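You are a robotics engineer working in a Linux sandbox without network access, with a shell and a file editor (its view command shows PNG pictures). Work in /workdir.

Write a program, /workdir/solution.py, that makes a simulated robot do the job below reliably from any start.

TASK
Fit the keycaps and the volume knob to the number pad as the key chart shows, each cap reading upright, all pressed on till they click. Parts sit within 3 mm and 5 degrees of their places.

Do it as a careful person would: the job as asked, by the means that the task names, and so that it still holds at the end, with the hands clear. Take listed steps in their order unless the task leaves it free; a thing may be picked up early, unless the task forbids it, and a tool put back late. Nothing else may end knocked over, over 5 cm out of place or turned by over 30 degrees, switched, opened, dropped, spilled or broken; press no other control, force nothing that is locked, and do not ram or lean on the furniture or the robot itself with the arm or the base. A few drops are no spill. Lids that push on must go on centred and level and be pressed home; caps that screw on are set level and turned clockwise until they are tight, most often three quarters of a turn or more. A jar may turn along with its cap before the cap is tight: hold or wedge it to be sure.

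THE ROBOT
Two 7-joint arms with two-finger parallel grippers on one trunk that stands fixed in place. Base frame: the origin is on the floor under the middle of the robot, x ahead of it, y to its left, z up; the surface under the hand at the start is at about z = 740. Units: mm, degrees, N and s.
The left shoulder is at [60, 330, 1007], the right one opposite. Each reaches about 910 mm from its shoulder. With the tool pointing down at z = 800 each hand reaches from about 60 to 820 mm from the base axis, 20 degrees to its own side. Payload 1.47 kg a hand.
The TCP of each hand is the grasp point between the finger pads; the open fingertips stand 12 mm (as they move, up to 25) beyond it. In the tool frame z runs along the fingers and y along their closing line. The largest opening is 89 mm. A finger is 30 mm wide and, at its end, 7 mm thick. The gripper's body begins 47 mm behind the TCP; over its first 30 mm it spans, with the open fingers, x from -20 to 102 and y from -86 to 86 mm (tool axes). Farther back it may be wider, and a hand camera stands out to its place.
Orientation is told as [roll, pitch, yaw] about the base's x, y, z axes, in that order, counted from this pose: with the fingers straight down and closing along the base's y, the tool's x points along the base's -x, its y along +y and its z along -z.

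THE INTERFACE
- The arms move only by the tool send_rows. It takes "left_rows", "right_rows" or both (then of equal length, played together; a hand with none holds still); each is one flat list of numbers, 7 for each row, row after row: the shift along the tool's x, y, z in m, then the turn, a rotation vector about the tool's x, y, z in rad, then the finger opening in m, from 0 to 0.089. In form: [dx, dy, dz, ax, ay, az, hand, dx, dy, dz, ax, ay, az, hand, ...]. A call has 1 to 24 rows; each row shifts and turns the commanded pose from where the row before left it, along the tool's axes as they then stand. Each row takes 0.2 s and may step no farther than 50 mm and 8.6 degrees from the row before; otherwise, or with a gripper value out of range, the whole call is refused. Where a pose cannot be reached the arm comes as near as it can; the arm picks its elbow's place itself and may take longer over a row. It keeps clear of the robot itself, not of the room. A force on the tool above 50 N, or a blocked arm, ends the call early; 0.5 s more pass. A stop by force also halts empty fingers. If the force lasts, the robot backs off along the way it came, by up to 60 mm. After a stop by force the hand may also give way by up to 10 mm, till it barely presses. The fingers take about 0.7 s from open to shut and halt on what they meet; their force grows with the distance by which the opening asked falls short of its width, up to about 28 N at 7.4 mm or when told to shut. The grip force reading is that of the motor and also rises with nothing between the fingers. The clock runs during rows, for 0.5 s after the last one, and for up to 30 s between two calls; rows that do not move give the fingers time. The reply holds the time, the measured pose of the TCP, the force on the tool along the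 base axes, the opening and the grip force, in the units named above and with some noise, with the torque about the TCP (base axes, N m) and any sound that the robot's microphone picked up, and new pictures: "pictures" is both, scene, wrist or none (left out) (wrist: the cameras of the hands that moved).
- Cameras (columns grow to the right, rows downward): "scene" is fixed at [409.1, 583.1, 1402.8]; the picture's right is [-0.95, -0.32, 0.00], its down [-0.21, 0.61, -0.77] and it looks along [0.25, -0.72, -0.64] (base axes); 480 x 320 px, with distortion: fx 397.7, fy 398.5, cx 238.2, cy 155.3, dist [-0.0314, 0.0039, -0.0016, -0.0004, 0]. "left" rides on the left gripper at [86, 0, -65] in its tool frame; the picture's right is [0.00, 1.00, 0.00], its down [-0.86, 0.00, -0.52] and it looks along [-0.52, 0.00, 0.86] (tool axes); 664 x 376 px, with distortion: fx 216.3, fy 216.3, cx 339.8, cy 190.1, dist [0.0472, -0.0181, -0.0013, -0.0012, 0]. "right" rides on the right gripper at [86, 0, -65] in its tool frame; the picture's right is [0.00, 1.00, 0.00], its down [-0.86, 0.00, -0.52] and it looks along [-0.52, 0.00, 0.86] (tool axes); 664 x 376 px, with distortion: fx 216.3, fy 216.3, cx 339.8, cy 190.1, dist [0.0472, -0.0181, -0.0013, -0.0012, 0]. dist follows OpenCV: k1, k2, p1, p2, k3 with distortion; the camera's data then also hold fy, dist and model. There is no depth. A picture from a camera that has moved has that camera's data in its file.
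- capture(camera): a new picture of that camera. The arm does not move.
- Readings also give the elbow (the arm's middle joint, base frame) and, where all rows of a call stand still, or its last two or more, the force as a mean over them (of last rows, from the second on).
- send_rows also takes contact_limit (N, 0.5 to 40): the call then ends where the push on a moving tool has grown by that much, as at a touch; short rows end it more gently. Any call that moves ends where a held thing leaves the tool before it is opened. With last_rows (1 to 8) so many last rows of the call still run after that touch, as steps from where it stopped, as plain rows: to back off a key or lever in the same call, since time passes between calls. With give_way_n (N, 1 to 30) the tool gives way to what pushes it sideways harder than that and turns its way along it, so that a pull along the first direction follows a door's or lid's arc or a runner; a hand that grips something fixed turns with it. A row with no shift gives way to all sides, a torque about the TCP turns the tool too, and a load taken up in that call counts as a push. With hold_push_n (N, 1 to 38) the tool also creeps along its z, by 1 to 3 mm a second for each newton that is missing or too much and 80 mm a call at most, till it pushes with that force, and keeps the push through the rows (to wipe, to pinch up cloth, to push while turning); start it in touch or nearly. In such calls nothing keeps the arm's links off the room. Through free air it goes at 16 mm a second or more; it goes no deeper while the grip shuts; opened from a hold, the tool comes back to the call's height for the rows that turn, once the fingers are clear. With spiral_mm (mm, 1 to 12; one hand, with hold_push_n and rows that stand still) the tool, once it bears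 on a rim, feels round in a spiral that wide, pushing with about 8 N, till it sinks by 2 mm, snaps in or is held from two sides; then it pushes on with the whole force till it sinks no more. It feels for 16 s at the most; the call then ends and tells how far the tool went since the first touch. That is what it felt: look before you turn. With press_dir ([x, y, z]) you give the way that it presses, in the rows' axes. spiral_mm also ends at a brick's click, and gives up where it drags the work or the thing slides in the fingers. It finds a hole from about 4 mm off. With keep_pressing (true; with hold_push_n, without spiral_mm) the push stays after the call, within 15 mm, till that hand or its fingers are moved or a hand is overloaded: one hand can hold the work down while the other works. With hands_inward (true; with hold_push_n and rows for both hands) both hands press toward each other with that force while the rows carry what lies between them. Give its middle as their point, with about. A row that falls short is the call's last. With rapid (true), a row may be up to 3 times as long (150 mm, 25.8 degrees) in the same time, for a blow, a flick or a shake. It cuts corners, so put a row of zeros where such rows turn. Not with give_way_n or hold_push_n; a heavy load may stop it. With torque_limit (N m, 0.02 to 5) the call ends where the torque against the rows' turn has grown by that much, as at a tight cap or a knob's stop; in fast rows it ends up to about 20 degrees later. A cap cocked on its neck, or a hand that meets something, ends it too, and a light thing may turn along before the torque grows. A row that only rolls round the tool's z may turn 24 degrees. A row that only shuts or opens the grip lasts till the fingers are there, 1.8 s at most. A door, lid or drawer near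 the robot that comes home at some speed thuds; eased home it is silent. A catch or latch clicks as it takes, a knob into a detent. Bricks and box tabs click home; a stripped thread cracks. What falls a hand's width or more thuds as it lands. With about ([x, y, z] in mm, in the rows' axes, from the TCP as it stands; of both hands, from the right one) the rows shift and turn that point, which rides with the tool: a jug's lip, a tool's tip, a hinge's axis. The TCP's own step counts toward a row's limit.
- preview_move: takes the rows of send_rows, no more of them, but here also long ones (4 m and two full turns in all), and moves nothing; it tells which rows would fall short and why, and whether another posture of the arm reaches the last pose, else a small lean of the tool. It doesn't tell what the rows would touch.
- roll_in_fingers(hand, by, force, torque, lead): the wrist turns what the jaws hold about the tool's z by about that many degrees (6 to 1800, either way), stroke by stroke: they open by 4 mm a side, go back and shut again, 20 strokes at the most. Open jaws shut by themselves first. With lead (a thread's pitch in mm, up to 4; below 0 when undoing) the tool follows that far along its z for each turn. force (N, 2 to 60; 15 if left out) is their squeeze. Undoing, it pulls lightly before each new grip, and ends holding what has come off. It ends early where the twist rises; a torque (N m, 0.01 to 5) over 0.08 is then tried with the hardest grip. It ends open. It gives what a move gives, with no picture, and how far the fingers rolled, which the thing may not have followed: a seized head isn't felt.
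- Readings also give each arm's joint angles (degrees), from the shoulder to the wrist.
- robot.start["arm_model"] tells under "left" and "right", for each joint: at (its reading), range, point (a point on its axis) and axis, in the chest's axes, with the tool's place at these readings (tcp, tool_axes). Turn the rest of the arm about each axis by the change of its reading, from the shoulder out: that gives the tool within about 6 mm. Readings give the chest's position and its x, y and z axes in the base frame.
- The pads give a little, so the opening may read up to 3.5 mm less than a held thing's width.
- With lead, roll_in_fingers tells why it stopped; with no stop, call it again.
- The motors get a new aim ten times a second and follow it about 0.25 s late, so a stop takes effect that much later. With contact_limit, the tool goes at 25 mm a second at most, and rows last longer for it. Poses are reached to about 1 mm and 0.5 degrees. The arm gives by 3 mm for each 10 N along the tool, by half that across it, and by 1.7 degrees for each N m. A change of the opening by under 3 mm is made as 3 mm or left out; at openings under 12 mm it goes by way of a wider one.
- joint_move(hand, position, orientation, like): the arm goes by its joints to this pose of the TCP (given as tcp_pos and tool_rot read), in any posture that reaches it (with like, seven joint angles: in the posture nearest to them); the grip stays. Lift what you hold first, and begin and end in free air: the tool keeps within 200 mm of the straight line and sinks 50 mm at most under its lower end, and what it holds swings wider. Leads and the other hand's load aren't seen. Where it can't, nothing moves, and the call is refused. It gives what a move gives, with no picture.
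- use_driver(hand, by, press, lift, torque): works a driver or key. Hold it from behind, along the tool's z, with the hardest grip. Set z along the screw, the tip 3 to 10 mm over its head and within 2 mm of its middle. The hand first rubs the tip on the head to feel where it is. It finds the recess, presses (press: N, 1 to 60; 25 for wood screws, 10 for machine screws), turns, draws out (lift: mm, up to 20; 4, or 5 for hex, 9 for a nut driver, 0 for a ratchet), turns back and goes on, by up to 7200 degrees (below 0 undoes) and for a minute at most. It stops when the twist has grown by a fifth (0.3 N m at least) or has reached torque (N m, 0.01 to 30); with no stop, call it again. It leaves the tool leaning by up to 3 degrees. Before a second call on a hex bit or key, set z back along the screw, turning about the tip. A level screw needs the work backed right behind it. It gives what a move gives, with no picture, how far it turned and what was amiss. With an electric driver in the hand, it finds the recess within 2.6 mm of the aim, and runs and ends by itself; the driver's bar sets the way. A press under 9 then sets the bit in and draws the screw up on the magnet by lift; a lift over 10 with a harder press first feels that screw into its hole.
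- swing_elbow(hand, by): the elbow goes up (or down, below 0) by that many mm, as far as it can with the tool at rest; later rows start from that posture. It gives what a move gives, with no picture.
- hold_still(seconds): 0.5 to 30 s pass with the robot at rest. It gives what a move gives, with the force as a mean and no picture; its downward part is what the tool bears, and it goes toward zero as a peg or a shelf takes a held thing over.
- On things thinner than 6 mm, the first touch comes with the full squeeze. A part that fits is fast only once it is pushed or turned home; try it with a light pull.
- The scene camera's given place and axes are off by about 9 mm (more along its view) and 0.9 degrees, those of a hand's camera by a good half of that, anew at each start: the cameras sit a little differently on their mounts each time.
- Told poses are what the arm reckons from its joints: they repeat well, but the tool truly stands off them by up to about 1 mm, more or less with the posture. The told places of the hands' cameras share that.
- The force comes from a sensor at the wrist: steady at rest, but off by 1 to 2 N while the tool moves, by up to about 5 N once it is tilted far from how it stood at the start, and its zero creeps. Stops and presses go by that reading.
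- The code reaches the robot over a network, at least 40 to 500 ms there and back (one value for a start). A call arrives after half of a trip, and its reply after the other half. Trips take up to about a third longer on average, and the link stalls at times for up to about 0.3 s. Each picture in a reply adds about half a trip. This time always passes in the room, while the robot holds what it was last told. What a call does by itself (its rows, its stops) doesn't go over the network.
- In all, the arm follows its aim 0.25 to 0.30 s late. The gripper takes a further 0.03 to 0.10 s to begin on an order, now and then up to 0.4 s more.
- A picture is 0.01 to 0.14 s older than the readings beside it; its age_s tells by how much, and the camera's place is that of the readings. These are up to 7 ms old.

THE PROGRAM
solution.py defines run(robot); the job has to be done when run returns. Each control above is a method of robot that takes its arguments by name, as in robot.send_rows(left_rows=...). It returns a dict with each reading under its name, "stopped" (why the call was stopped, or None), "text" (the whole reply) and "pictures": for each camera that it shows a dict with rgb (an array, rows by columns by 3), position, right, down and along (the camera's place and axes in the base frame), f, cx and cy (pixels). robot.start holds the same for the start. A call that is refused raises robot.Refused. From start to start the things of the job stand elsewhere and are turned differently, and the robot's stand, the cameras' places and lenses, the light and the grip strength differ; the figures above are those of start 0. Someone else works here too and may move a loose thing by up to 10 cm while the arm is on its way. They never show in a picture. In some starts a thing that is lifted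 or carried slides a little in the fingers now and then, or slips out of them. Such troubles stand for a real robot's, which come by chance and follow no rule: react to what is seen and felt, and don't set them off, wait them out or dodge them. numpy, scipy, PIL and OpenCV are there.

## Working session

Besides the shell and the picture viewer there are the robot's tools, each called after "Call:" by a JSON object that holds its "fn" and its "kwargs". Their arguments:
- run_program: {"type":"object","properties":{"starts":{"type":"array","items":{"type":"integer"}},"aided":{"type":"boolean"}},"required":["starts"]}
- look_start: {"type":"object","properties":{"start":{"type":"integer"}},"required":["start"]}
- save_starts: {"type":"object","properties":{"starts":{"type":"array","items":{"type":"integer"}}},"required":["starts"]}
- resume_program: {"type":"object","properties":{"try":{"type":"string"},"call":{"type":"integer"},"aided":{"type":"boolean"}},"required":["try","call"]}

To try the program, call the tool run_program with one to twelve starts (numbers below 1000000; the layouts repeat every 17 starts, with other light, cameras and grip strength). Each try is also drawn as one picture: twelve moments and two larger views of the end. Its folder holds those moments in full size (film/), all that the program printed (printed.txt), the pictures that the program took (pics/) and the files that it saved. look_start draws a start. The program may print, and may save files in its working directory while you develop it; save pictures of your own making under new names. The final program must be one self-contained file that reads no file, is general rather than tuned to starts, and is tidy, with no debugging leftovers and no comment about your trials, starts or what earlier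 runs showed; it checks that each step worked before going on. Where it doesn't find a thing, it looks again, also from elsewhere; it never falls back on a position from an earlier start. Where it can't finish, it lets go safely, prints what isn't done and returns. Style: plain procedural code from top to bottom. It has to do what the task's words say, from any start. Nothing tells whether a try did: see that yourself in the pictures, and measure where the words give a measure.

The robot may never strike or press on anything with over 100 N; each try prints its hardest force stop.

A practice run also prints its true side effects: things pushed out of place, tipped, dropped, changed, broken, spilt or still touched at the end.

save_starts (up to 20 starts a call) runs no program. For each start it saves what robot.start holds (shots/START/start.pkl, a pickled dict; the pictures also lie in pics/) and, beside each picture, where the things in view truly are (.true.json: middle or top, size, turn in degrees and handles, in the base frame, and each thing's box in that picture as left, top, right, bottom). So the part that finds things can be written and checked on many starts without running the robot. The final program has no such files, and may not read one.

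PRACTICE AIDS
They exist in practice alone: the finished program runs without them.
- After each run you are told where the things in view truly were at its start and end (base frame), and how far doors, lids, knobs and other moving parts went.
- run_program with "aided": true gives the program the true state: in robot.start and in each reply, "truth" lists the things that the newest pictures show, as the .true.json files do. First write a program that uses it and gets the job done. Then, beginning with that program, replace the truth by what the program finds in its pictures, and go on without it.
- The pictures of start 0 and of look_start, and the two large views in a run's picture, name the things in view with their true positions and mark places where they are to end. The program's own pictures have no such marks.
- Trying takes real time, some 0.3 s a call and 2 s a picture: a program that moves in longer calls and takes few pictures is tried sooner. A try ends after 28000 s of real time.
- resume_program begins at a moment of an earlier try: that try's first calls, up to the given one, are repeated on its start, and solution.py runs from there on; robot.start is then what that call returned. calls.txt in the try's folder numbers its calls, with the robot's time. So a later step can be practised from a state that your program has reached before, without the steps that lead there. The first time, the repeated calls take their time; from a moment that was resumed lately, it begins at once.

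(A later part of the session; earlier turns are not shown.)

```bash
cd /workdir; cat > dev/motion0.py <<'EOF'
import numpy as np, cv2, pickle, json
from types import SimpleNamespace
from scipy.spatial.transform import Rotation

HANDS = ("left", "right")
UP = np.array([0.0, 0.0, 1.0])
TOOL_DOWN = np.diag([-1.0, 1.0, -1.0])
TIP = 25.0
CORNER = 15.0
MAX_STRETCH = 636.0
HULL = np.array([[86, 0, -65, 30], [0, 50, -65, 36], [0, -50, -65, 36], [0, 0, 5, 24], [0, 0, -150, 60], [0, 0, -250, 85]], float)

W = SimpleNamespace()

def wrap(a):
    return (a + 180.0) % 360.0 - 180.0

def turn_z(deg):
    return Rotation.from_euler("z", deg, degrees=True).as_matrix()

def tool_axes(yaw, lean=0.0):
    return Rotation.from_euler("ZY", [yaw, -lean], degrees=True).as_matrix() @ TOOL_DOWN

def measured(hand):
    r = W.reading
    return np.array(r[hand + "_tcp_pos"], float), Rotation.from_euler("xyz", r[hand + "_tool_rot"], degrees=True).as_matrix() @ TOOL_DOWN

def stretch(hand, p, R):
    flange = p - 247.0 * R[:, 2]
    back = W.shoulder[hand] - flange
    back -= (back @ R[:, 2]) * R[:, 2]
    return np.linalg.norm(flange + 76.0 * back / np.linalg.norm(back) - W.shoulder[hand])

def bearing(hand, p, R):
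    d = p - 247.0 * R[:, 2] - W.shoulder[hand]
    return np.degrees(np.arctan2(d[1], d[0]))

def chart_gap(p, R):
    c = p + HULL[:, :3] @ R.T
    foot = np.interp(c[:, 1], W.chart_y, W.chart_x)
    return np.min((foot + 0.5 * (c[:, 2] - W.table) - c[:, 0]) * 0.89 - HULL[:, 3])

def reachable(hand, p, yaw, lean):
    R = tool_axes(yaw, lean)
    return stretch(hand, p, R) < MAX_STRETCH and chart_gap(p, R) > 6 and abs(wrap(yaw - bearing(hand, p, R))) > 8

def rows_along(hand, poses, opening):
    p, R = W.aim[hand]
    rows = []
    for q, S in poses:
        turn = Rotation.from_matrix(R.T @ S).as_rotvec()
        n = int(max(1, np.ceil(np.linalg.norm(q - p) / 48), np.ceil(np.degrees(np.linalg.norm(turn)) / 8.4)))
        part = Rotation.from_rotvec(turn / n).as_matrix()
        for _ in range(n):
            rows.append([*(R.T @ (q - p) / n / 1000), *(turn / n), opening / 1000])
            R = R @ part
        p, R = q, S
    return rows

def log(hand, tag):
    r = W.reading
    extra = [l[:200] for l in r['text'].split('\n') if not l.startswith(('time','left_','right_','chest','left joints','right joints','stopped in'))]
    print('  t%.1f'%r['time'], hand[0], tag, r[hand+'_tcp_pos'], r[hand+'_tool_rot'], 'F', r[hand+'_contact_force'], 'w', r[hand+'_grip_width'], 'J', np.round(r[hand+'_joint angles']).astype(int).tolist(), ('STOP '+r['stopped'][:90]) if r['stopped'] else '', extra or '')

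def send(hand, poses, opening=None, tag='', **options):
    if opening is not None:
        W.opening[hand] = opening
    rows = rows_along(hand, poses, W.opening[hand])
    start = W.aim[hand][0]
    for i in range(0, len(rows), 24):
        flat = [float(v) for row in rows[i:i + 24] for v in row]
        W.reading = W.robot.send_rows(**{hand + "_rows": flat}, pictures="none", **options)
        short = "out of reach" in W.reading["text"]
        if W.reading["stopped"] or short:
            log(hand, tag)
            p, R = measured(hand)
            if "contact_limit" in options and not short:
                way = poses[-1][0] - start
                W.aim[hand] = (start + way * ((p - start) @ way) / (way @ way), poses[-1][1])
            else:
                W.aim[hand] = (p, R)
            return False
    W.aim[hand] = poses[-1]
    log(hand, tag)
    return True

def trim(hand):
    p, R = measured(hand)
    q, S = W.aim[hand]
    W.aim[hand] = (q + 0.5 * (p - q), S @ Rotation.from_rotvec(0.4 * Rotation.from_matrix(S.T @ R).as_rotvec()).as_matrix())

def straight(hand, p, step=15.0, opening=None, rest=0, **options):
    q = W.aim[hand][0]
    R = tool_axes(*W.facing[hand])
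    n = max(1, int(np.ceil(np.linalg.norm(p - q) / step)))
    return send(hand, [(q + (p - q) * i / n, R) for i in range(1, n + 1)] + [(p, R)] * rest, opening, **options)

def grip(hand, opening):
    return send(hand, [W.aim[hand]] * 3, opening, tag='grip')

def route(hand, p, turn, lean):
    q = W.aim[hand][0]
    yaw0, lean0 = W.facing[hand]
    n = int(1.4 * max(np.linalg.norm(p - q) / 45, np.hypot(turn, lean - lean0) / 8)) + 2
    poses = []
    for i in range(1, n + 1):
        s = (1 - np.cos(np.pi * i / n)) / 4 + i / n / 2
        R = tool_axes(yaw0 + turn * s, lean0 + (lean - lean0) * s)
        at = q + (p - q) * s
        if i < n:
            at = at - [max(0.0, 6 - chart_gap(at, R)) / 0.89, 0, 0]
            inward = (W.shoulder[hand] - at) * [1, 1, 0]
            at = at + inward / np.linalg.norm(inward) * max(0.0, stretch(hand, at, R) - MAX_STRETCH)
        poses.append((at, R))
    return poses

def in_reach(hand, poses):
    p, R = W.aim[hand]
    rows = []
    for q, S in [poses[i] for i in np.unique(np.linspace(0, len(poses) - 1, 20).round().astype(int))]:
        rows += [*(R.T @ (q - p) / 1000), *Rotation.from_matrix(R.T @ S).as_rotvec(), W.opening[hand] / 1000]
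        p, R = q, S
    text = W.robot.preview_move(**{hand + "_rows": [float(v) for v in rows]})["text"]
    if 'short' in text: print('  preview', text[:200])
    return "short" not in text

def travel(hand, p, yaw, lean=0.0, opening=None, tag='travel'):
    sign = 1.0 if hand == "left" else -1.0
    R = tool_axes(yaw, lean)
    swing = bearing(hand, p, R) - bearing(hand, *W.aim[hand])
    joint = W.reading[hand + "_joint angles"][6]
    turns = [wrap(yaw - W.facing[hand][0]) + k for k in (0, -360, 360)]
    turns = [t for t in turns if abs(t) < 370 and abs(joint + sign * (t - swing)) < 215]
    turns.sort(key=lambda t: abs(t) + 20 * max(0, abs(joint + sign * (t - swing)) - 175))
    for t in turns:
        poses = route(hand, p, t, lean)
        if in_reach(hand, poses):
            done = send(hand, poses + poses[-1:] * 2, opening, tag=tag)
            W.facing[hand] = (yaw, lean)
            if done:
                trim(hand)
            return done
    print('  NO ROUTE', p, yaw, lean)
    return False

def begin(robot):
    W.robot, W.reading = robot, robot.start
    chest = np.array(robot.start["chest position"])
    W.shoulder = {h: chest + robot.start["arm_model"][h]["point"][0] for h in HANDS}
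    W.aim = {h: measured(h) for h in HANDS}
    W.facing = {h: (robot.start[h + "_tool_rot"][2], 0.0) for h in HANDS}
    W.opening = {h: 89.0 for h in HANDS}
    W.table = 740.0
    W.chart_y, W.chart_x = np.array([-1000.0, 1000.0]), np.array([700.0, 700.0])
    W.n = 0

def snap(h, tag=''):
    r = W.robot.capture(camera=h)
    pickle.dump({'pic': r['pictures'][h], 'hand': h, 'last': {k:v for k,v in W.reading.items() if k!='pictures'}, 'truth': r.get('truth')}, open('snap_%03d_%s.pkl'%(W.n,tag),'wb'))
    W.n += 1
    for t in r.get('truth') or []: W.T[t['name'].split()[0]] = t
    return r
EOF
cat > dev/ex5.py <<'EOF'

KEYS = dict(seven=(-33,18),eight=(-11,18),nine=(11,18),minus=(33,18),four=(-33,-4),five=(-11,-4),six=(11,-4),plus=(33,-4),one=(-33,-26),two=(-11,-26),three=(11,-26),enter=(33,-37),zero=(-22,-48),point=(11,-48),volume=(33,48))
DEPTH = 4.0
def hold_pose(top, yaw, lean, depth, off=6.0):
    R = tool_axes(yaw, lean); s = np.sign(lean)
    return top + s * off * tool_axes(yaw)[:, 0] - depth * UP - R @ [s * CORNER, 0, TIP]
def site(n):
    p = W.T['number']; return np.r_[p['centre'][:2], 0] + turn_z(p['yaw']) @ [*KEYS[n], 0] + UP * (770.7 if n!='volume' else 773)
def top(n):
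    t = W.T[n]; return np.r_[t['centre'][:2], t['foot_top_z'][1]]
def ok(h, tp, yaw, lean):
    p = hold_pose(tp, yaw, lean, DEPTH)
    return reachable(h, p, yaw, lean) and reachable(h, p + UP * (796 - tp[2]), yaw, lean)
LEANS = (0, -12, 12, -18, 18, -24, -30)
def use(h):
    o = 'left' if h == 'right' else 'right'
    if W.busy == o: park(o)
    W.busy = h
def park(h):
    s = 1 if h == 'left' else -1
    straight(h, W.aim[h][0] + UP * max(0, 850 - W.aim[h][0][2]), 30)
    travel(h, np.array([520, s * 480, 980.]), s * 40, 0, tag='park')
def pick(h, n, yaw, lean):
    use(h)
    tp = top(n)
    travel(h, hold_pose(tp, yaw, lean, DEPTH) + UP * 44, yaw, lean, 28); snap(h, 'pre_' + n)
    tp = top(n); p = hold_pose(tp, yaw, lean, DEPTH)
    straight(h, p, 12, rest=1); grip(h, 0)
    W.held = W.aim[h][0][2] - measured(h)[0][2]
    straight(h, p + UP * 44, 12)
def run(robot):
    begin(robot); W.T = {t['name'].split()[0]: t for t in robot.start['truth']}; W.busy = None
    W.chart_x[:] = CHART
    for h in HANDS: park(h)
    for h in HANDS:
        s = 1 if h == 'left' else -1
        use(h)
        for x in (470, 680):
            travel(h, np.array([x, s * 170, 910.]), s * 10); snap(h, 'survey')
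    if CORNERS:
        h = 'left'; use(h)
        for lean in (0, 12, 20, -12, -20, -30):
            travel(h, np.array([420, 330, 790.]), 90, lean, 16)
            straight(h, np.array([420, 330, 775.]))
            straight(h, np.array([420, 330, 755.]), 1.0, contact_limit=3, tag='corner %d' % lean)
            straight(h, np.array([420, 330, 815.]))
    for n in ORDER:
        for h in sorted(HANDS, key=lambda h: np.linalg.norm(W.shoulder[h] - top(n)))[:1]:
            use(h)
            vs = [(top(n) + turn_z(y) @ [80, 0, 0]) * [1, 1, 0] + UP * 795 for y in range(0, 360, 30)]
            vs = [(v, y) for v, y in zip(vs, range(0, 360, 30)) if reachable(h, v, y, 0)]
            vs.sort(key=lambda a: abs(wrap(a[1] - W.facing[h][0])))
            if vs and VIEWS:
                straight(h, W.aim[h][0] + UP * max(0, 815 - W.aim[h][0][2]), 30)
                travel(h, vs[0][0] + UP * 10, vs[0][1], 0, 89); snap(h, 'view_' + n)
        for attempt in range(2):
            opts = [(abs(l) + (3 if l > 0 else 0) + (h != W.busy), h, k, l) for h in HANDS for k in range(0, 360, 90) for l in LEANS
                    if ok(h, site(n), W.T['number']['yaw'] + k, l)]
            direct = sorted(o for o in opts if ok(o[1], top(n), W.T[n]['yaw'] + o[2], o[3]))
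            if direct: break
            _, h, k, l = min((abs(l), h, k, l) for h in HANDS for k in range(0, 360, 90) for l in LEANS if ok(h, top(n), W.T[n]['yaw'] + k, l))
            print('FERRY', n, h, k, l)
            pick(h, n, W.T[n]['yaw'] + k, l)
            spot = np.r_[SPOT, top(n)[2]]
            yaw = 60 if h == 'left' else -60
            travel(h, hold_pose(spot, yaw, l, DEPTH) + UP * 44, yaw, l)
            straight(h, hold_pose(spot, yaw, l, DEPTH) + UP * 4); straight(h, hold_pose(spot, yaw, l, DEPTH) - UP * 3, 1, contact_limit=3)
            grip(h, 28); straight(h, W.aim[h][0] + UP * 44); snap(h, 'ferried_' + n)
        _, h, k, l = direct[0]
        print('PLACE', n, h, k, l)
        pick(h, n, W.T[n]['yaw'] + k, l)
        yaw = W.T['number']['yaw'] + k
        p = hold_pose(site(n), yaw, l, DEPTH)
        travel(h, p + UP * 26, yaw, l); snap(h, 'hover_' + n); print('   ', W.T[n])
        p = hold_pose(site(n), yaw, l, DEPTH)
        straight(h, p + UP * 11, 8, rest=1)
        straight(h, p - UP * 2, 1.0, contact_limit=3, tag='insert')
        print('   above home', measured(h)[0][2] - p[2])
        grip(h, W.reading[h + '_grip_width'] + 6)
        straight(h, p + UP * 22, 8); snap(h, 'released_' + n); print('   ', W.T[n])
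        p = hold_pose(site(n), yaw, l, 0, 0)
        straight(h, p + UP * 16, opening=0, rest=3)
        straight(h, p + UP * 8, 8)
        for f in (14, 24, 36):
            straight(h, p - UP * 19, 1.2, contact_limit=f, tag='press')
            print('   above home', measured(h)[0][2] - p[2])
            if 'snap' in W.reading['text']: break
        straight(h, p + UP * 30, 12); snap(h, 'done_' + n); print('   ', W.T[n], W.T['number'])
    park(h)
CHART=812; CORNERS=True; VIEWS=True; SPOT=(440,60)
ORDER='four six eight two five seven nine one three point zero enter plus minus volume'.split()
EOF
cat dev/motion0.py dev/ex5.py > solution.py
```

```text
(no output)
```

Call:
{"fn": "run_program", "kwargs": {"starts": [1], "aided": true}}

```text
start 1: the program crashed; ended at 205 s after 117 calls; force stops 1, the hardest at 61 N; side effects: none; picture: runs/007_start1/film.png
truly, at the start (base frame, mm): number pad middle [715.0, 48.0, 754.0], turned 42.0 degrees; volume knob middle [490.0, -46.0, 747.0], turned -154.0 degrees; seven keycap middle [583.0, -28.0, 746.0], turned -144.0 degrees; eight keycap middle [728.0, 279.0, 746.0], turned 93.0 degrees; nine keycap middle [535.0, 151.0, 746.0], turned -36.0 degrees; minus keycap middle [552.0, 28.0, 746.0], turned -127.0 degrees; four keycap middle [553.0, 95.0, 746.0], turned -127.0 degrees; five keycap middle [617.0, 212.0, 746.0], turned -48.0 degrees; six keycap middle [764.0, 171.0, 746.0], turned -161.0 degrees; plus keycap middle [715.0, 199.0, 746.0], turned -7.0 degrees; one keycap middle [741.0, -149.0, 746.0], turned 79.0 degrees; two keycap middle [580.0, 147.0, 746.0], turned 13.0 degrees; three keycap middle [513.0, 38.0, 746.0], turned -168.0 degrees; enter keycap middle [665.0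, -115.0, 746.0], turned -41.0 degrees; zero keycap middle [446.0, 210.0, 746.0], turned 3.0 degrees; point keycap middle [569.0, 200.0, 746.0], turned -120.0 degrees
truly, at the end (base frame, mm): number pad middle [715.0, 48.0, 754.0], turned 42.0 degrees; volume knob middle [490.0, -46.0, 747.0], turned -154.0 degrees; seven keycap middle [583.0, -28.0, 746.0], turned -144.0 degrees; eight keycap middle [728.0, 279.0, 746.0], turned 93.0 degrees; nine keycap middle [535.0, 151.0, 746.0], turned -36.0 degrees; minus keycap middle [552.0, 28.0, 746.0], turned -127.0 degrees; four keycap middle [693.0, 23.0, 765.0], turned -135.0 degrees; five keycap middle [617.0, 212.0, 746.0], turned -48.0 degrees; six keycap middle [439.0, 58.0, 746.0], turned -29.0 degrees; plus keycap middle [715.0, 199.0, 746.0], turned -7.0 degrees; one keycap middle [741.0, -149.0, 746.0], turned 79.0 degrees; two keycap middle [580.0, 147.0, 746.0], turned 13.0 degrees; three keycap middle [513.0, 38.0, 746.0], turned -168.0 degrees; enter keycap middle [665.0, -115.0, 746.0], turned -41.0 degrees; zero keycap middle [446.0, 210.0, 746.0], turned 3.0 degrees; point keycap middle [569.0, 200.0, 746.0], turned -120.0 degrees
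ort by 7.0 mm and 2.0 degrees)', 'stops so far: 1, the hardest at 61 N']
  t177.2 l  [431.8, 57.8, 768.4] [1.8, -0.5, -126.4] F [-0.1, 0.0, -0.3] w 0.0 J [140, -86, -91, 125, -88, 86, 139]  ['stops so far: 1, the hardest at 61 N']
  t178.8 l grip [433.0, 58.1, 768.4] [1.8, -0.5, -126.4] F [0.0, 0.0, -0.3] w 28.1 J [140, -86, -91, 125, -88, 86, 139]  ['stops so far: 1, the hardest at 61 N']
  t180.0 l  [431.7, 58.8, 813.3] [1.9, -0.5, -126.4] F [0.1, -0.1, -0.3] w 28.1 J [140, -84, -85, 125, -83, 89, 139]  ['stops so far: 1, the hardest at 61 N']
FERRY six left 90 12
  t183.7 l travel [753.4, 167.8, 818.9] [0.5, -13.8, -70.4] F [-0.3, 0.2, -0.3] w 28.1 J [156, -88, -88, 60, -82, 82, 145]  ['stops so far: 1, the hardest at 61 N']
  t185.5 l  [760.3, 166.8, 774.6] [0.1, -12.8, -70.4] F [-0.2, -0.2, -0.3] w 28.1 J [159, -90, -90, 56, -83, 79, 143]  ['stops so far: 1, the hardest at 61 N']
  t186.9 l grip [760.2, 166.7, 774.9] [0.1, -12.8, -70.4] F [0.1, -0.4, 0.1] w 15.2 J [159, -90, -90, 56, -83, 79, 143]  ['stops so far: 1, the hardest at 61 N']
  t188.4 l  [760.1, 168.0, 819.1] [0.1, -12.7, -70.4] F [0.1, 0.2, -0.1] w 15.2 J [159, -88, -86, 55, -83, 84, 143]  ['stops so far: 1, the hardest at 61 N']
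  t198.7 l travel [437.1, 60.6, 817.4] [-1.2, -11.6, 60.7] F [-0.1, 0.1, 0.2] w 15.2 J [149, -85, -82, 122, -89, 104, -30]  ['stops so far: 1, the hardest at 61 N']
  t200.0 l  [439.9, 61.3, 778.4] [-0.5, -11.7, 60.6] F [-0.2, 0.0, 0.4] w 15.2 J [149, -88, -87, 122, -93, 102, -30]  ['stops so far: 1, the hardest at 61 N']
  t201.8 l  [440.0, 61.1, 775.5] [-0.5, -11.6, 60.6] F [0.1, -0.2, 0.6] w 15.2 J [149, -88, -87, 122, -93, 101, -30] STOP stopped in row 7 (left hand): the force on the tool changed by as much as was asked; the c ['stops so far: 1, the hardest at 61 N']
  t203.3 l grip [440.0, 61.1, 775.5] [-0.5, -11.6, 60.6] F [-0.2, -0.1, 0.6] w 28.1 J [149, -88, -87, 122, -93, 101, -30]  ['stops so far: 1, the hardest at 61 N']
  t204.6 l  [440.1, 61.9, 819.3] [-0.5, -11.6, 60.6] F [0.3, -0.1, 0.2] w 28.1 J [149, -86, -82, 121, -88, 104, -30]  ['stops so far: 1, the hardest at 61 N']
Traceback (most recent call last):
  File "solution.py", line 231, in run
    _, h, k, l = direct[0]
                 ~~~~~~^^^
IndexError: list index out of range
```

```bash
cd /workdir; cat $(ls -d runs/* | tail -1)/printed.txt | grep -E "corner|PLACE|FERRY|above|name|heard|preview|ROUTE|reach|Error" | sed "s/'size': [^]]*], //; s/(.* hand): the force.*changed//; s/{'name': 'number pad', 'centre'/PAD/" | cut -c1-200
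```

```text
  t38.3 l corner 0 [420.2, 329.3, 765.7] [0.3, 0.0, 90.0] F [0.2, 0.1, 0.5] w 15.6 J [76, 18, -70, 150, 35, 29, -116] STOP stopped in row 12  by as much as was asked; the  
  t44.9 l corner 12 [420.2, 329.9, 767.7] [0.0, -12.0, 90.1] F [0.0, 0.0, 0.4] w 15.6 J [86, 25, -74, 150, 26, 28, -101] STOP stopped in row 9  by as much as was asked; the c 
  t51.5 l corner 20 [420.1, 330.0, 768.9] [0.2, -20.0, 90.2] F [0.3, -0.2, 0.7] w 15.6 J [90, 32, -74, 149, 22, 30, -94] STOP stopped in row 9  by as much as was asked; the c 
  t58.7 l corner -12 [420.3, 329.7, 767.9] [0.0, 12.0, 90.0] F [-0.2, 0.2, 0.0] w 15.6 J [106, -13, -114, 151, 0, 25, -98] STOP stopped in row 9  by as much as was asked; the c 
  t65.2 l corner -20 [420.1, 329.6, 768.8] [0.1, 20.1, 89.9] F [0.3, 0.2, 0.2] w 15.6 J [100, -18, -111, 150, 6, 28, -107] STOP stopped in row 8  by as much as was asked; the c 
  t71.5 l corner -30 [419.9, 329.8, 769.4] [0.0, 30.0, 90.2] F [0.0, 0.2, -0.1] w 15.6 J [98, -24, -114, 147, 13, 32, -118] STOP stopped in row 8  by as much as was asked; the c 
PLACE four left 0 0
  preview left hand would fall short: row 19, 20 (row 19: joint 1 at its end (1 is at the shoulder); short by 8.0 mm and 8.0 degrees; another posture of the arm reaches the last pose)
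  NO ROUTE [693.15274318  22.94611069 817.7       ] 42.0 0
    {'name': 'four keycap', 'centre': [553.0, 95.0, 790.0], 'yaw': -127.0, 'tilt': 0, 'foot_top_z': [784.0, 796.0]}
  t93.2 l  [681.6, 28.4, 804.7] [0.1, -0.2, -127.2] F [0.0, -0.6, 0.2] w 14.8 J [175, -85, -91, 55, -85, 92, 103]  ['left hand out of reach, approached as far as the arm can: row 19 (row 19: joint 1 a
   above home 8.899999999999977
  t98.1 l  [685.7, 31.0, 801.7] [0.5, 0.2, -126.2] F [-0.1, 0.0, 0.0] w 21.1 J [175, -85, -91, 55, -86, 91, 104]  ['left hand out of reach, approached as far as the arm can: row 1 (row 1: joint 1 at i
    {'name': 'four keycap', 'centre': [685.0, 30.0, 765.0], 'yaw': -140.0, 'tilt': 61, 'foot_top_z': [755.0, 776.0]}
  t99.0 l  [685.9, 29.9, 802.7] [0.5, 0.3, -126.2] F [0.0, -0.2, -0.1] w 0.0 J [176, -85, -91, 54, -85, 91, 104]  ['left hand out of reach, approached as far as the arm can: row 1 (row 1: joint 1 at i
  t99.9 l  [685.9, 30.0, 802.7] [0.5, 0.3, -126.7] F [-0.1, -0.1, 0.2] w 0.0 J [176, -85, -91, 54, -85, 91, 103]  ['left hand out of reach, approached as far as the arm can: row 1 (row 1: joint 1 at i
   above home 2.5
   above home 2.8999999999999773
  t113.5 l press [697.1, 23.3, 796.6] [3.4, -0.8, -125.4] F [0.2, -0.1, 0.0] w 0.0 J [175, -87, -90, 54, -88, 88, 104] STOP stopped in row 19 (left hand): the force on the tool passed its limit at 61 
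   above home 0.8999999999999773
  t114.4 l  [697.0, 22.8, 798.3] [3.4, -0.8, -125.4] F [0.2, 0.0, -0.1] w 0.0 J [176, -87, -90, 54, -88, 89, 104]  ['left hand out of reach, approached as far as the arm can: row 1 (row 1: joint 1 at 
    {'name': 'four keycap', 'centre': [693.0, 23.0, 765.0], 'yaw': -135.0, 'tilt': 0, 'foot_top_z': [759.0, 771.0]} PAD: [715.0, 48.0, 754.0], 'size': [102.0, 132.0, 28.0], 'yaw': 42.0, 'tilt': 0, 'fo
  t115.4 l  [696.7, 23.9, 799.5] [3.4, -0.8, -125.4] F [-0.1, -0.2, 0.0] w 0.0 J [175, -87, -90, 54, -87, 89, 104]  ['left hand out of reach, approached as far as the arm can: row 1 (row 1: joint 1 at
  preview left hand would fall short: row 1 (row 1: joint 1 at its end (1 is at the shoulder); short by 14.0 mm and 3.0 degrees; another posture of the arm reaches the last pose)
  NO ROUTE [724.        101.7179677 805.       ] 240 0
FERRY six left 90 12
  preview left hand would fall short: row 1 (row 1: joint 1 at its end (1 is at the shoulder); short by 8.0 mm and 4.0 degrees; another posture of the arm reaches the last pose)
  NO ROUTE [765.13116107 167.7148697  819.57236538] -71.0 12
  t116.7 l  [696.6, 23.9, 799.3] [3.4, -0.8, -125.4] F [-0.1, 0.0, 0.2] w 0.0 J [175, -87, -90, 54, -87, 89, 104]  ['left hand out of reach, approached as far as the arm can: row 1 (row 1: joint 1 at 
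  t118.8 l  [696.7, 23.9, 799.3] [3.4, -0.8, -125.4] F [0.0, 0.0, 0.0] w 0.0 J [175, -87, -90, 54, -87, 89, 104]  ['left hand out of reach, approached as far as the arm can: row 1 (row 1: joint 1 at i
  preview left hand would fall short: row 1, 2 (row 1: joint 1 at its end (1 is at the shoulder); short by 4.0 mm and 5.0 degrees; another posture of the arm reaches the last pose)
  NO ROUTE [441.73721087  63.00893749 819.57236538] 60 12
  t119.7 l  [688.9, 25.1, 798.9] [1.8, -0.6, -126.3] F [-0.4, 0.3, -0.3] w 0.0 J [175, -86, -90, 55, -87, 90, 104]  ['left hand out of reach, approached as far as the arm can: row 1 (row 1: joint 1 at
FERRY six left 90 12
IndexError: list index out of range
```

```bash
cd /workdir; cat runs/007_start1/printed.txt | head -60 | grep -E "^  t" | sed -E "s/F \[[^]]*\] //; s/STOP.*//" | cut -c1-130
```

```text
  t0.8 l  [399.6, 233.8, 1074.5] [-0.1, 0.0, 0.0] w 88.9 J [77, -38, -44, 122, -25, 88, -139]  
  t4.2 l park [519.7, 480.4, 980.3] [0.0, -0.2, 40.1] w 88.9 J [83, -28, -88, 111, -30, 72, -136]  
  t5.0 r  [450.6, -105.3, 1048.0] [0.0, 0.0, 0.0] w 88.9 J [31, -6, -1, 110, 0, 76, -150]  
  t8.9 r park [520.5, -479.8, 980.3] [0.1, 0.2, -39.8] w 88.9 J [7, 3, -26, 112, 1, 66, -159]  
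  t12.5 l travel [470.1, 169.6, 909.8] [0.2, -0.2, 10.0] w 88.9 J [110, -20, -84, 128, -24, 57, -130]  
  t15.3 l travel [679.1, 169.9, 909.4] [-0.3, 0.0, 9.9] w 88.9 J [161, -49, -125, 74, -39, 77, -136]  
  t16.3 l  [678.9, 169.9, 909.3] [-0.3, 0.0, 9.9] w 88.9 J [161, -49, -125, 74, -39, 76, -136]  
  t20.0 l park [520.2, 480.0, 980.1] [-0.1, 0.0, 39.8] w 88.9 J [90, -8, -105, 112, -8, 66, -152]  
  t23.5 r travel [470.2, -170.5, 909.0] [-0.1, 0.0, -10.2] w 88.9 J [26, -2, -4, 129, 0, 53, -148]  
  t26.4 r travel [679.9, -169.4, 910.0] [-0.1, 0.0, -10.2] w 88.9 J [20, 37, -7, 75, 4, 69, -158]  
  t27.4 r  [679.9, -169.6, 910.1] [-0.1, 0.0, -9.7] w 88.9 J [19, 37, -7, 75, 4, 69, -158]  
  t31.1 r park [520.4, -480.0, 980.1] [-0.1, -0.1, -40.0] w 88.9 J [2, 2, -20, 112, 1, 66, -159]  
  t34.2 l travel [420.2, 330.3, 790.3] [0.3, 0.0, 90.0] w 15.6 J [91, 16, -87, 150, 31, 34, -112]  
  t35.2 l  [420.4, 330.1, 775.0] [0.3, 0.0, 90.0] w 15.6 J [81, 16, -76, 150, 33, 31, -114]  
  t38.3 l corner 0 [420.2, 329.3, 765.7] [0.3, 0.0, 90.0] w 15.6 J [76, 18, -70, 150, 35, 29, -116] 
  t39.7 l  [420.3, 330.0, 814.8] [0.0, 0.0, 90.0] w 15.6 J [105, 17, -102, 149, 28, 38, -111]  
  t41.6 l travel [420.0, 329.7, 789.0] [-0.2, -12.0, 90.1] w 15.6 J [95, 25, -85, 150, 25, 32, -101]  
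  t42.5 l  [419.6, 329.9, 775.0] [0.1, -12.0, 90.1] w 15.6 J [89, 25, -78, 150, 26, 30, -101]  
  t44.9 l corner 12 [420.2, 329.9, 767.7] [0.0, -12.0, 90.1] w 15.6 J [86, 25, -74, 150, 26, 28, -101] 
  t46.4 l  [419.7, 330.1, 815.4] [0.0, -12.0, 90.1] w 15.6 J [105, 25, -96, 149, 22, 37, -100]  
  t48.1 l travel [419.7, 330.3, 790.2] [0.2, -20.1, 90.1] w 15.6 J [97, 31, -82, 149, 21, 34, -94]  
  t49.1 l  [419.8, 330.4, 774.8] [0.2, -20.1, 90.2] w 15.6 J [92, 31, -76, 149, 22, 31, -94]  
  t51.5 l corner 20 [420.1, 330.0, 768.9] [0.2, -20.0, 90.2] w 15.6 J [90, 32, -74, 149, 22, 30, -94] 
  t53.0 l  [420.1, 330.0, 815.1] [-0.1, -20.0, 90.1] w 15.6 J [104, 31, -91, 149, 18, 38, -93]  
  t55.5 l travel [420.1, 330.0, 789.6] [-0.1, 12.0, 90.0] w 15.6 J [93, -6, -98, 151, 13, 30, -106]  
  t56.4 l  [420.5, 329.7, 775.2] [0.0, 12.1, 90.0] w 15.6 J [102, -11, -109, 151, 3, 27, -100]  
  t58.7 l corner -12 [420.3, 329.7, 767.9] [0.0, 12.0, 90.0] w 15.6 J [106, -13, -114, 151, 0, 25, -98] 
  t60.2 l  [420.2, 330.3, 814.6] [0.3, 11.9, 90.1] w 15.6 J [68, -12, -74, 150, 0, 35, -96]  
  t61.9 l travel [420.0, 330.4, 790.0] [0.1, 20.1, 89.9] w 15.6 J [90, -14, -101, 149, 11, 32, -110]  
  t62.9 l  [420.1, 329.7, 774.5] [0.1, 20.1, 89.9] w 15.6 J [98, -17, -109, 150, 7, 29, -108]  
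  t65.2 l corner -20 [420.1, 329.6, 768.8] [0.1, 20.1, 89.9] w 15.6 J [100, -18, -111, 150, 6, 28, -107] 
  t66.6 l  [420.1, 329.6, 815.3] [0.0, 20.0, 89.9] w 15.6 J [70, -11, -80, 149, 15, 38, -111]  
  t68.3 l travel [420.1, 329.6, 790.2] [0.0, 30.0, 89.8] w 15.6 J [92, -20, -107, 147, 17, 37, -119]  
  t69.4 l  [419.8, 329.4, 775.0] [0.1, 30.0, 89.8] w 15.6 J [96, -23, -112, 147, 14, 34, -118]  
  t71.5 l corner -30 [419.9, 329.8, 769.4] [0.0, 30.0, 90.2] w 15.6 J [98, -24, -114, 147, 13, 32, -118] 
  t73.0 l  [420.6, 330.2, 815.2] [-0.1, 30.0, 90.2] w 15.6 J [81, -16, -95, 146, 21, 41, -120]  
  t73.9 l  [419.6, 330.2, 814.9] [0.0, 30.0, 90.2] w 15.6 J [80, -16, -95, 146, 21, 41, -120]  
  t76.6 l travel [553.0, 174.8, 804.9] [0.1, -0.2, 90.3] w 88.5 J [157, -29, -137, 116, -28, 46, -53]  
  t83.9 l travel [552.9, 95.3, 816.5] [-0.1, -0.1, -126.9] w 28.5 J [162, -36, -130, 108, -35, 52, 101]  
  t85.7 l  [553.1, 95.4, 773.7] [-0.1, -0.1, -127.0] w 28.5 J [162, -42, -131, 108, -42, 49, 105]  
  t87.1 l grip [553.1, 95.4, 773.7] [-0.1, -0.1, -127.0] w 15.2 J [162, -42, -131, 108, -42, 49, 105]  
  t88.6 l  [553.1, 95.6, 817.4] [-0.1, -0.1, -126.9] w 15.2 J [159, -38, -127, 107, -38, 54, 103]  
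  t93.2 l  [681.6, 28.4, 804.7] [0.1, -0.2, -127.2] w 14.8 J [175, -85, -91, 55, -85, 92, 103]  ['left hand out of reach, approach
  t95.8 l insert [684.8, 29.8, 800.6] [0.5, 0.3, -126.7] w 14.8 J [175, -85, -92, 55, -86, 91, 104] 
  t97.2 l grip [684.7, 30.6, 800.7] [0.5, 0.3, -126.2] w 21.1 J [175, -85, -92, 55, -86, 91, 104]  
  t98.1 l  [685.7, 31.0, 801.7] [0.5, 0.2, -126.2] w 21.1 J [175, -85, -91, 55, -86, 91, 104]  ['left hand out of reach, approache
  t99.0 l  [685.9, 29.9, 802.7] [0.5, 0.3, -126.2] w 0.0 J [176, -85, -91, 54, -85, 91, 104]  ['left hand out of reach, approached
  t99.9 l  [685.9, 30.0, 802.7] [0.5, 0.3, -126.7] w 0.0 J [176, -85, -91, 54, -85, 91, 103]  ['left hand out of reach, approached
  t104.2 l press [688.9, 30.0, 798.2] [1.2, -0.3, -126.2] w 0.0 J [175, -87, -88, 54, -89, 92, 103] 
  t108.6 l press [691.6, 28.8, 798.6] [1.7, -0.5, -125.8] w 0.0 J [175, -86, -90, 54, -87, 90, 104] 
  t113.5 l press [697.1, 23.3, 796.6] [3.4, -0.8, -125.4] w 0.0 J [175, -87, -90, 54, -88, 88, 104] 
```

```bash
cd /workdir; python3 - <<'EOF'
s=open('dev/motion0.py').read()
a=s.index('def travel('); b=s.index('def begin(')
new='''def plain_posture(hand, p, yaw, lean):
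    sign = 1.0 if hand == "left" else -1.0
    R = tool_axes(yaw, lean)
    way = bearing(hand, p, R)
    d = min(stretch(hand, p, R), 645.0)
    rise = np.degrees(np.arcsin(np.clip((p[2] - 247.0 * R[2, 2] - W.shoulder[hand][2]) / d, -1, 1)))
    shoulder = 80.0 - rise - np.degrees(np.arccos(np.clip((298 ** 2 + d * d - 351 ** 2) / (2 * 298 * d), -1, 1)))
    elbow = 203.0 - np.degrees(np.arccos(np.clip((298 ** 2 + 351 ** 2 - d * d) / (2 * 298 * 351), -1, 1)))
    return [float(v) for v in (-sign * way, shoulder, 0, elbow, 0, 180 - shoulder - elbow, np.clip(wrap(sign * (yaw - way) - 180), -170, 170))]

def glide(hand, p, yaw, lean, opening=None, tag='glide'):
    sign = 1.0 if hand == "left" else -1.0
    swing = bearing(hand, p, tool_axes(yaw, lean)) - bearing(hand, *W.aim[hand])
    joint = W.reading[hand + "_joint angles"][6]
    turns = [wrap(yaw - W.facing[hand][0]) + k for k in (0, -360, 360)]
    turns = [t for t in turns if abs(t) < 370 and abs(joint + sign * (t - swing)) < 215]
    turns.sort(key=lambda t: abs(t) + 20 * max(0, abs(joint + sign * (t - swing)) - 175))
    for t in turns:
        poses = route(hand, p, t, lean)
        if in_reach(hand, poses):
            done = send(hand, poses + poses[-1:] * 2, opening, tag=tag)
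            W.facing[hand] = (yaw, lean)
            if done:
                trim(hand)
            return done
    return False

def straighten(hand, p, yaw):
    here = W.aim[hand][0]
    high = np.array([min(here[0], 620.0), here[1], max(here[2], W.table + 160)])
    glide(hand, high, *W.facing[hand], tag='rise')
    way = bearing(hand, p, tool_axes(yaw))
    at = W.shoulder[hand] + turn_z(way) @ [540, 0, 0]
    at[2] = W.table + 170
    yaw = way + np.clip((yaw - way) % 360, 30, 330)
    like = plain_posture(hand, at, yaw, 0)
    W.reading = W.robot.joint_move(hand=hand, position=at.tolist(), orientation=[0.0, 0.0, float(wrap(yaw))], like=like)
    log(hand, 'straighten %s' % np.round(like))
    W.aim[hand], W.facing[hand] = measured(hand), (yaw, 0.0)

def travel(hand, p, yaw, lean=0.0, opening=None, tag='travel'):
    joints = W.reading[hand + "_joint angles"]
    twisted = abs(joints[2]) > 65 and stretch(hand, p, tool_axes(yaw, lean)) > 450
    if not twisted and glide(hand, p, yaw, lean, opening, tag):
        return True
    straighten(hand, p, yaw)
    if not glide(hand, p, yaw, lean, opening, tag):
        raise RuntimeError('no route %s %s %s' % (p, yaw, lean))

'''
open('dev/motion0.py','w').write(s[:a]+new+s[b:])
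s=open('dev/ex5.py').read()
s=s.replace('CORNERS=True','CORNERS=False').replace("np.array([520, s * 480, 980.]), s * 40","np.array([560, s * 500, 930.]), s * 50")
open('dev/ex5.py','w').write(s)
EOF
cat dev/motion0.py dev/ex5.py > solution.py
cat > dev/show.sh <<'EOF'
cat $1/printed.txt | grep -E "corner|PLACE|FERRY|above|name|heard|preview|ROUTE|reach|Error|straighten|leav|slip" | sed -E "s/'size': [^]]*], //g; s/stopped in row.*was asked; the c?//; s/\{'name': 'number pad', 'centre'/PAD/; s/'(name|centre|foot_top_z)': //g" | cut -c1-170
EOF
```

```text
(no output)
```

Call:
{"fn": "run_program", "kwargs": {"starts": [1], "aided": true}}

```text
start 1: the program ran to its end; ended at 719 s after 448 calls; force stops 0; side effects: none; picture: runs/008_start1/film.png
truly, at the start (base frame, mm): number pad middle [715.0, 48.0, 754.0], turned 42.0 degrees; volume knob middle [490.0, -46.0, 747.0], turned -154.0 degrees; seven keycap middle [583.0, -28.0, 746.0], turned -144.0 degrees; eight keycap middle [728.0, 279.0, 746.0], turned 93.0 degrees; nine keycap middle [535.0, 151.0, 746.0], turned -36.0 degrees; minus keycap middle [552.0, 28.0, 746.0], turned -127.0 degrees; four keycap middle [553.0, 95.0, 746.0], turned -127.0 degrees; five keycap middle [617.0, 212.0, 746.0], turned -48.0 degrees; six keycap middle [764.0, 171.0, 746.0], turned -161.0 degrees; plus keycap middle [715.0, 199.0, 746.0], turned -7.0 degrees; one keycap middle [741.0, -149.0, 746.0], turned 79.0 degrees; two keycap middle [580.0, 147.0, 746.0], turned 13.0 degrees; three keycap middle [513.0, 38.0, 746.0], turned -168.0 degrees; enter keycap middle [665.0, -115.0, 746.0], turned -41.0 degrees; zero keycap middle [446.0, 210.0, 746.0], turned 3.0 degrees; point keycap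 middle [569.0, 200.0, 746.0], turned -120.0 degrees
truly, at the end (base frame, mm): number pad middle [715.0, 47.0, 754.0], turned 40.0 degrees; volume knob middle [707.0, 107.0, 765.0], turned 32.0 degrees; seven keycap middle [678.0, 39.0, 765.0], turned 40.0 degrees; eight keycap middle [695.0, 53.0, 765.0], turned 40.0 degrees; nine keycap middle [712.0, 67.0, 765.0], turned 40.0 degrees; minus keycap middle [729.0, 82.0, 765.0], turned 40.0 degrees; four keycap middle [693.0, 22.0, 765.0], turned 40.0 degrees; five keycap middle [709.0, 36.0, 765.0], turned 40.0 degrees; six keycap middle [726.0, 51.0, 766.0], turned 38.0 degrees; plus keycap middle [743.0, 65.0, 765.0], turned 40.0 degrees; one keycap middle [707.0, 5.0, 766.0], turned 40.0 degrees; two keycap middle [724.0, 20.0, 766.0], turned 41.0 degrees; three keycap middle [740.0, 34.0, 764.0], turned 40.0 degrees; point keycap middle [755.0, 17.0, 765.0], turned 40.0 degrees; clip-on fan middle [610.0, 565.0, 747.0], turned -96.0 degrees; thumb nut middle [518.0, 580.0, 746.0], turned 90.0 degrees
3]  
  t691.9 l travel [708.7, 105.3, 819.6] [0.1, 0.1, 40.3] F [-0.1, 0.1, -0.4] w 19.9 J [0, 59, 36, 60, -32, 70, -107]  
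    {'name': 'volume knob', 'centre': [708.0, 105.0, 791.0], 'size': [20.0, 20.0, 15.0], 'yaw': 40.0, 'tilt': 1, 'foot_top_z': [783.0, 798.0]}
  t693.3 l  [708.2, 105.9, 805.2] [0.1, 0.1, 39.8] F [-0.4, 0.2, -0.3] w 19.9 J [0, 60, 36, 60, -33, 69, -107]  
  t695.2 l insert [708.6, 106.0, 801.7] [0.1, 0.1, 39.8] F [-0.4, 0.4, -0.1] w 19.9 J [0, 60, 35, 60, -33, 68, -107] STOP stopped in row 7 (left hand): the force on the tool changed by as much as was asked; the c 
   above home 7.7000000000000455
  t696.5 l grip [708.6, 106.0, 801.7] [0.1, 0.1, 39.8] F [-0.5, 0.0, -0.2] w 25.7 J [0, 60, 35, 60, -33, 68, -107]  
  t697.5 l  [708.4, 106.2, 816.1] [0.1, 0.1, 39.8] F [-0.3, -0.1, -0.3] w 25.7 J [0, 59, 36, 60, -32, 70, -108]  
    {'name': 'volume knob', 'centre': [707.0, 107.0, 765.0], 'size': [20.0, 20.0, 15.0], 'yaw': 32.0, 'tilt': 0, 'foot_top_z': [757.0, 772.0]}
  t699.1 l  [708.3, 105.9, 814.0] [0.1, 0.1, 39.8] F [-0.3, 0.1, -0.3] w 0.0 J [0, 59, 36, 60, -32, 70, -108]  
  t699.9 l  [708.7, 105.9, 805.7] [0.1, 0.1, 39.8] F [-0.2, -0.2, -0.3] w 0.0 J [0, 60, 35, 60, -32, 69, -107]  
  t703.8 l press [709.2, 105.6, 797.2] [0.1, 0.1, 39.8] F [-0.5, 0.1, 0.6] w 0.0 J [0, 61, 35, 60, -32, 68, -107] STOP stopped in row 16 (left hand): the force on the tool changed by as much as was asked; the  
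   above home -0.7999999999999545
  t707.8 l press [709.2, 105.7, 797.2] [-0.1, -0.1, 39.8] F [-0.9, 0.4, 2.4] w 0.0 J [0, 60, 35, 61, -32, 67, -107] STOP stopped in row 16 (left hand): the force on the tool changed by as much as was asked; the  
   above home -0.7999999999999545
  t711.6 l press [709.4, 105.5, 796.8] [-0.4, -0.2, 39.9] F [-10.9, 4.4, 25.1] w 0.0 J [0, 60, 35, 61, -32, 67, -107]  
   above home -1.2000000000000455
  t713.3 l  [708.2, 106.0, 828.0] [-0.2, 0.0, 39.8] F [0.0, 0.1, -0.5] w 0.0 J [0, 58, 35, 60, -31, 70, -108]  
    {'name': 'volume knob', 'centre': [707.0, 107.0, 765.0], 'size': [20.0, 20.0, 15.0], 'yaw': 32.0, 'tilt': 0, 'foot_top_z': [757.0, 772.0]} {'name': 'number pad', 'centre': [715.0, 47.0, 754.0], 'size': [102.0, 132.0, 28.0], 'yaw': 40.0, 'tilt': 0, 'foot_top_z': [740.0, 768.0]}
  t714.4 l  [708.3, 106.5, 850.4] [-0.1, -0.1, 39.8] F [-0.3, 0.3, 0.2] w 0.0 J [1, 56, 36, 59, -30, 73, -108]  
  t718.5 l park [560.8, 500.6, 929.2] [-0.1, -0.1, 49.9] F [-0.2, 0.0, -0.1] w 0.0 J [-54, 16, 39, 107, -12, 61, -140]
```

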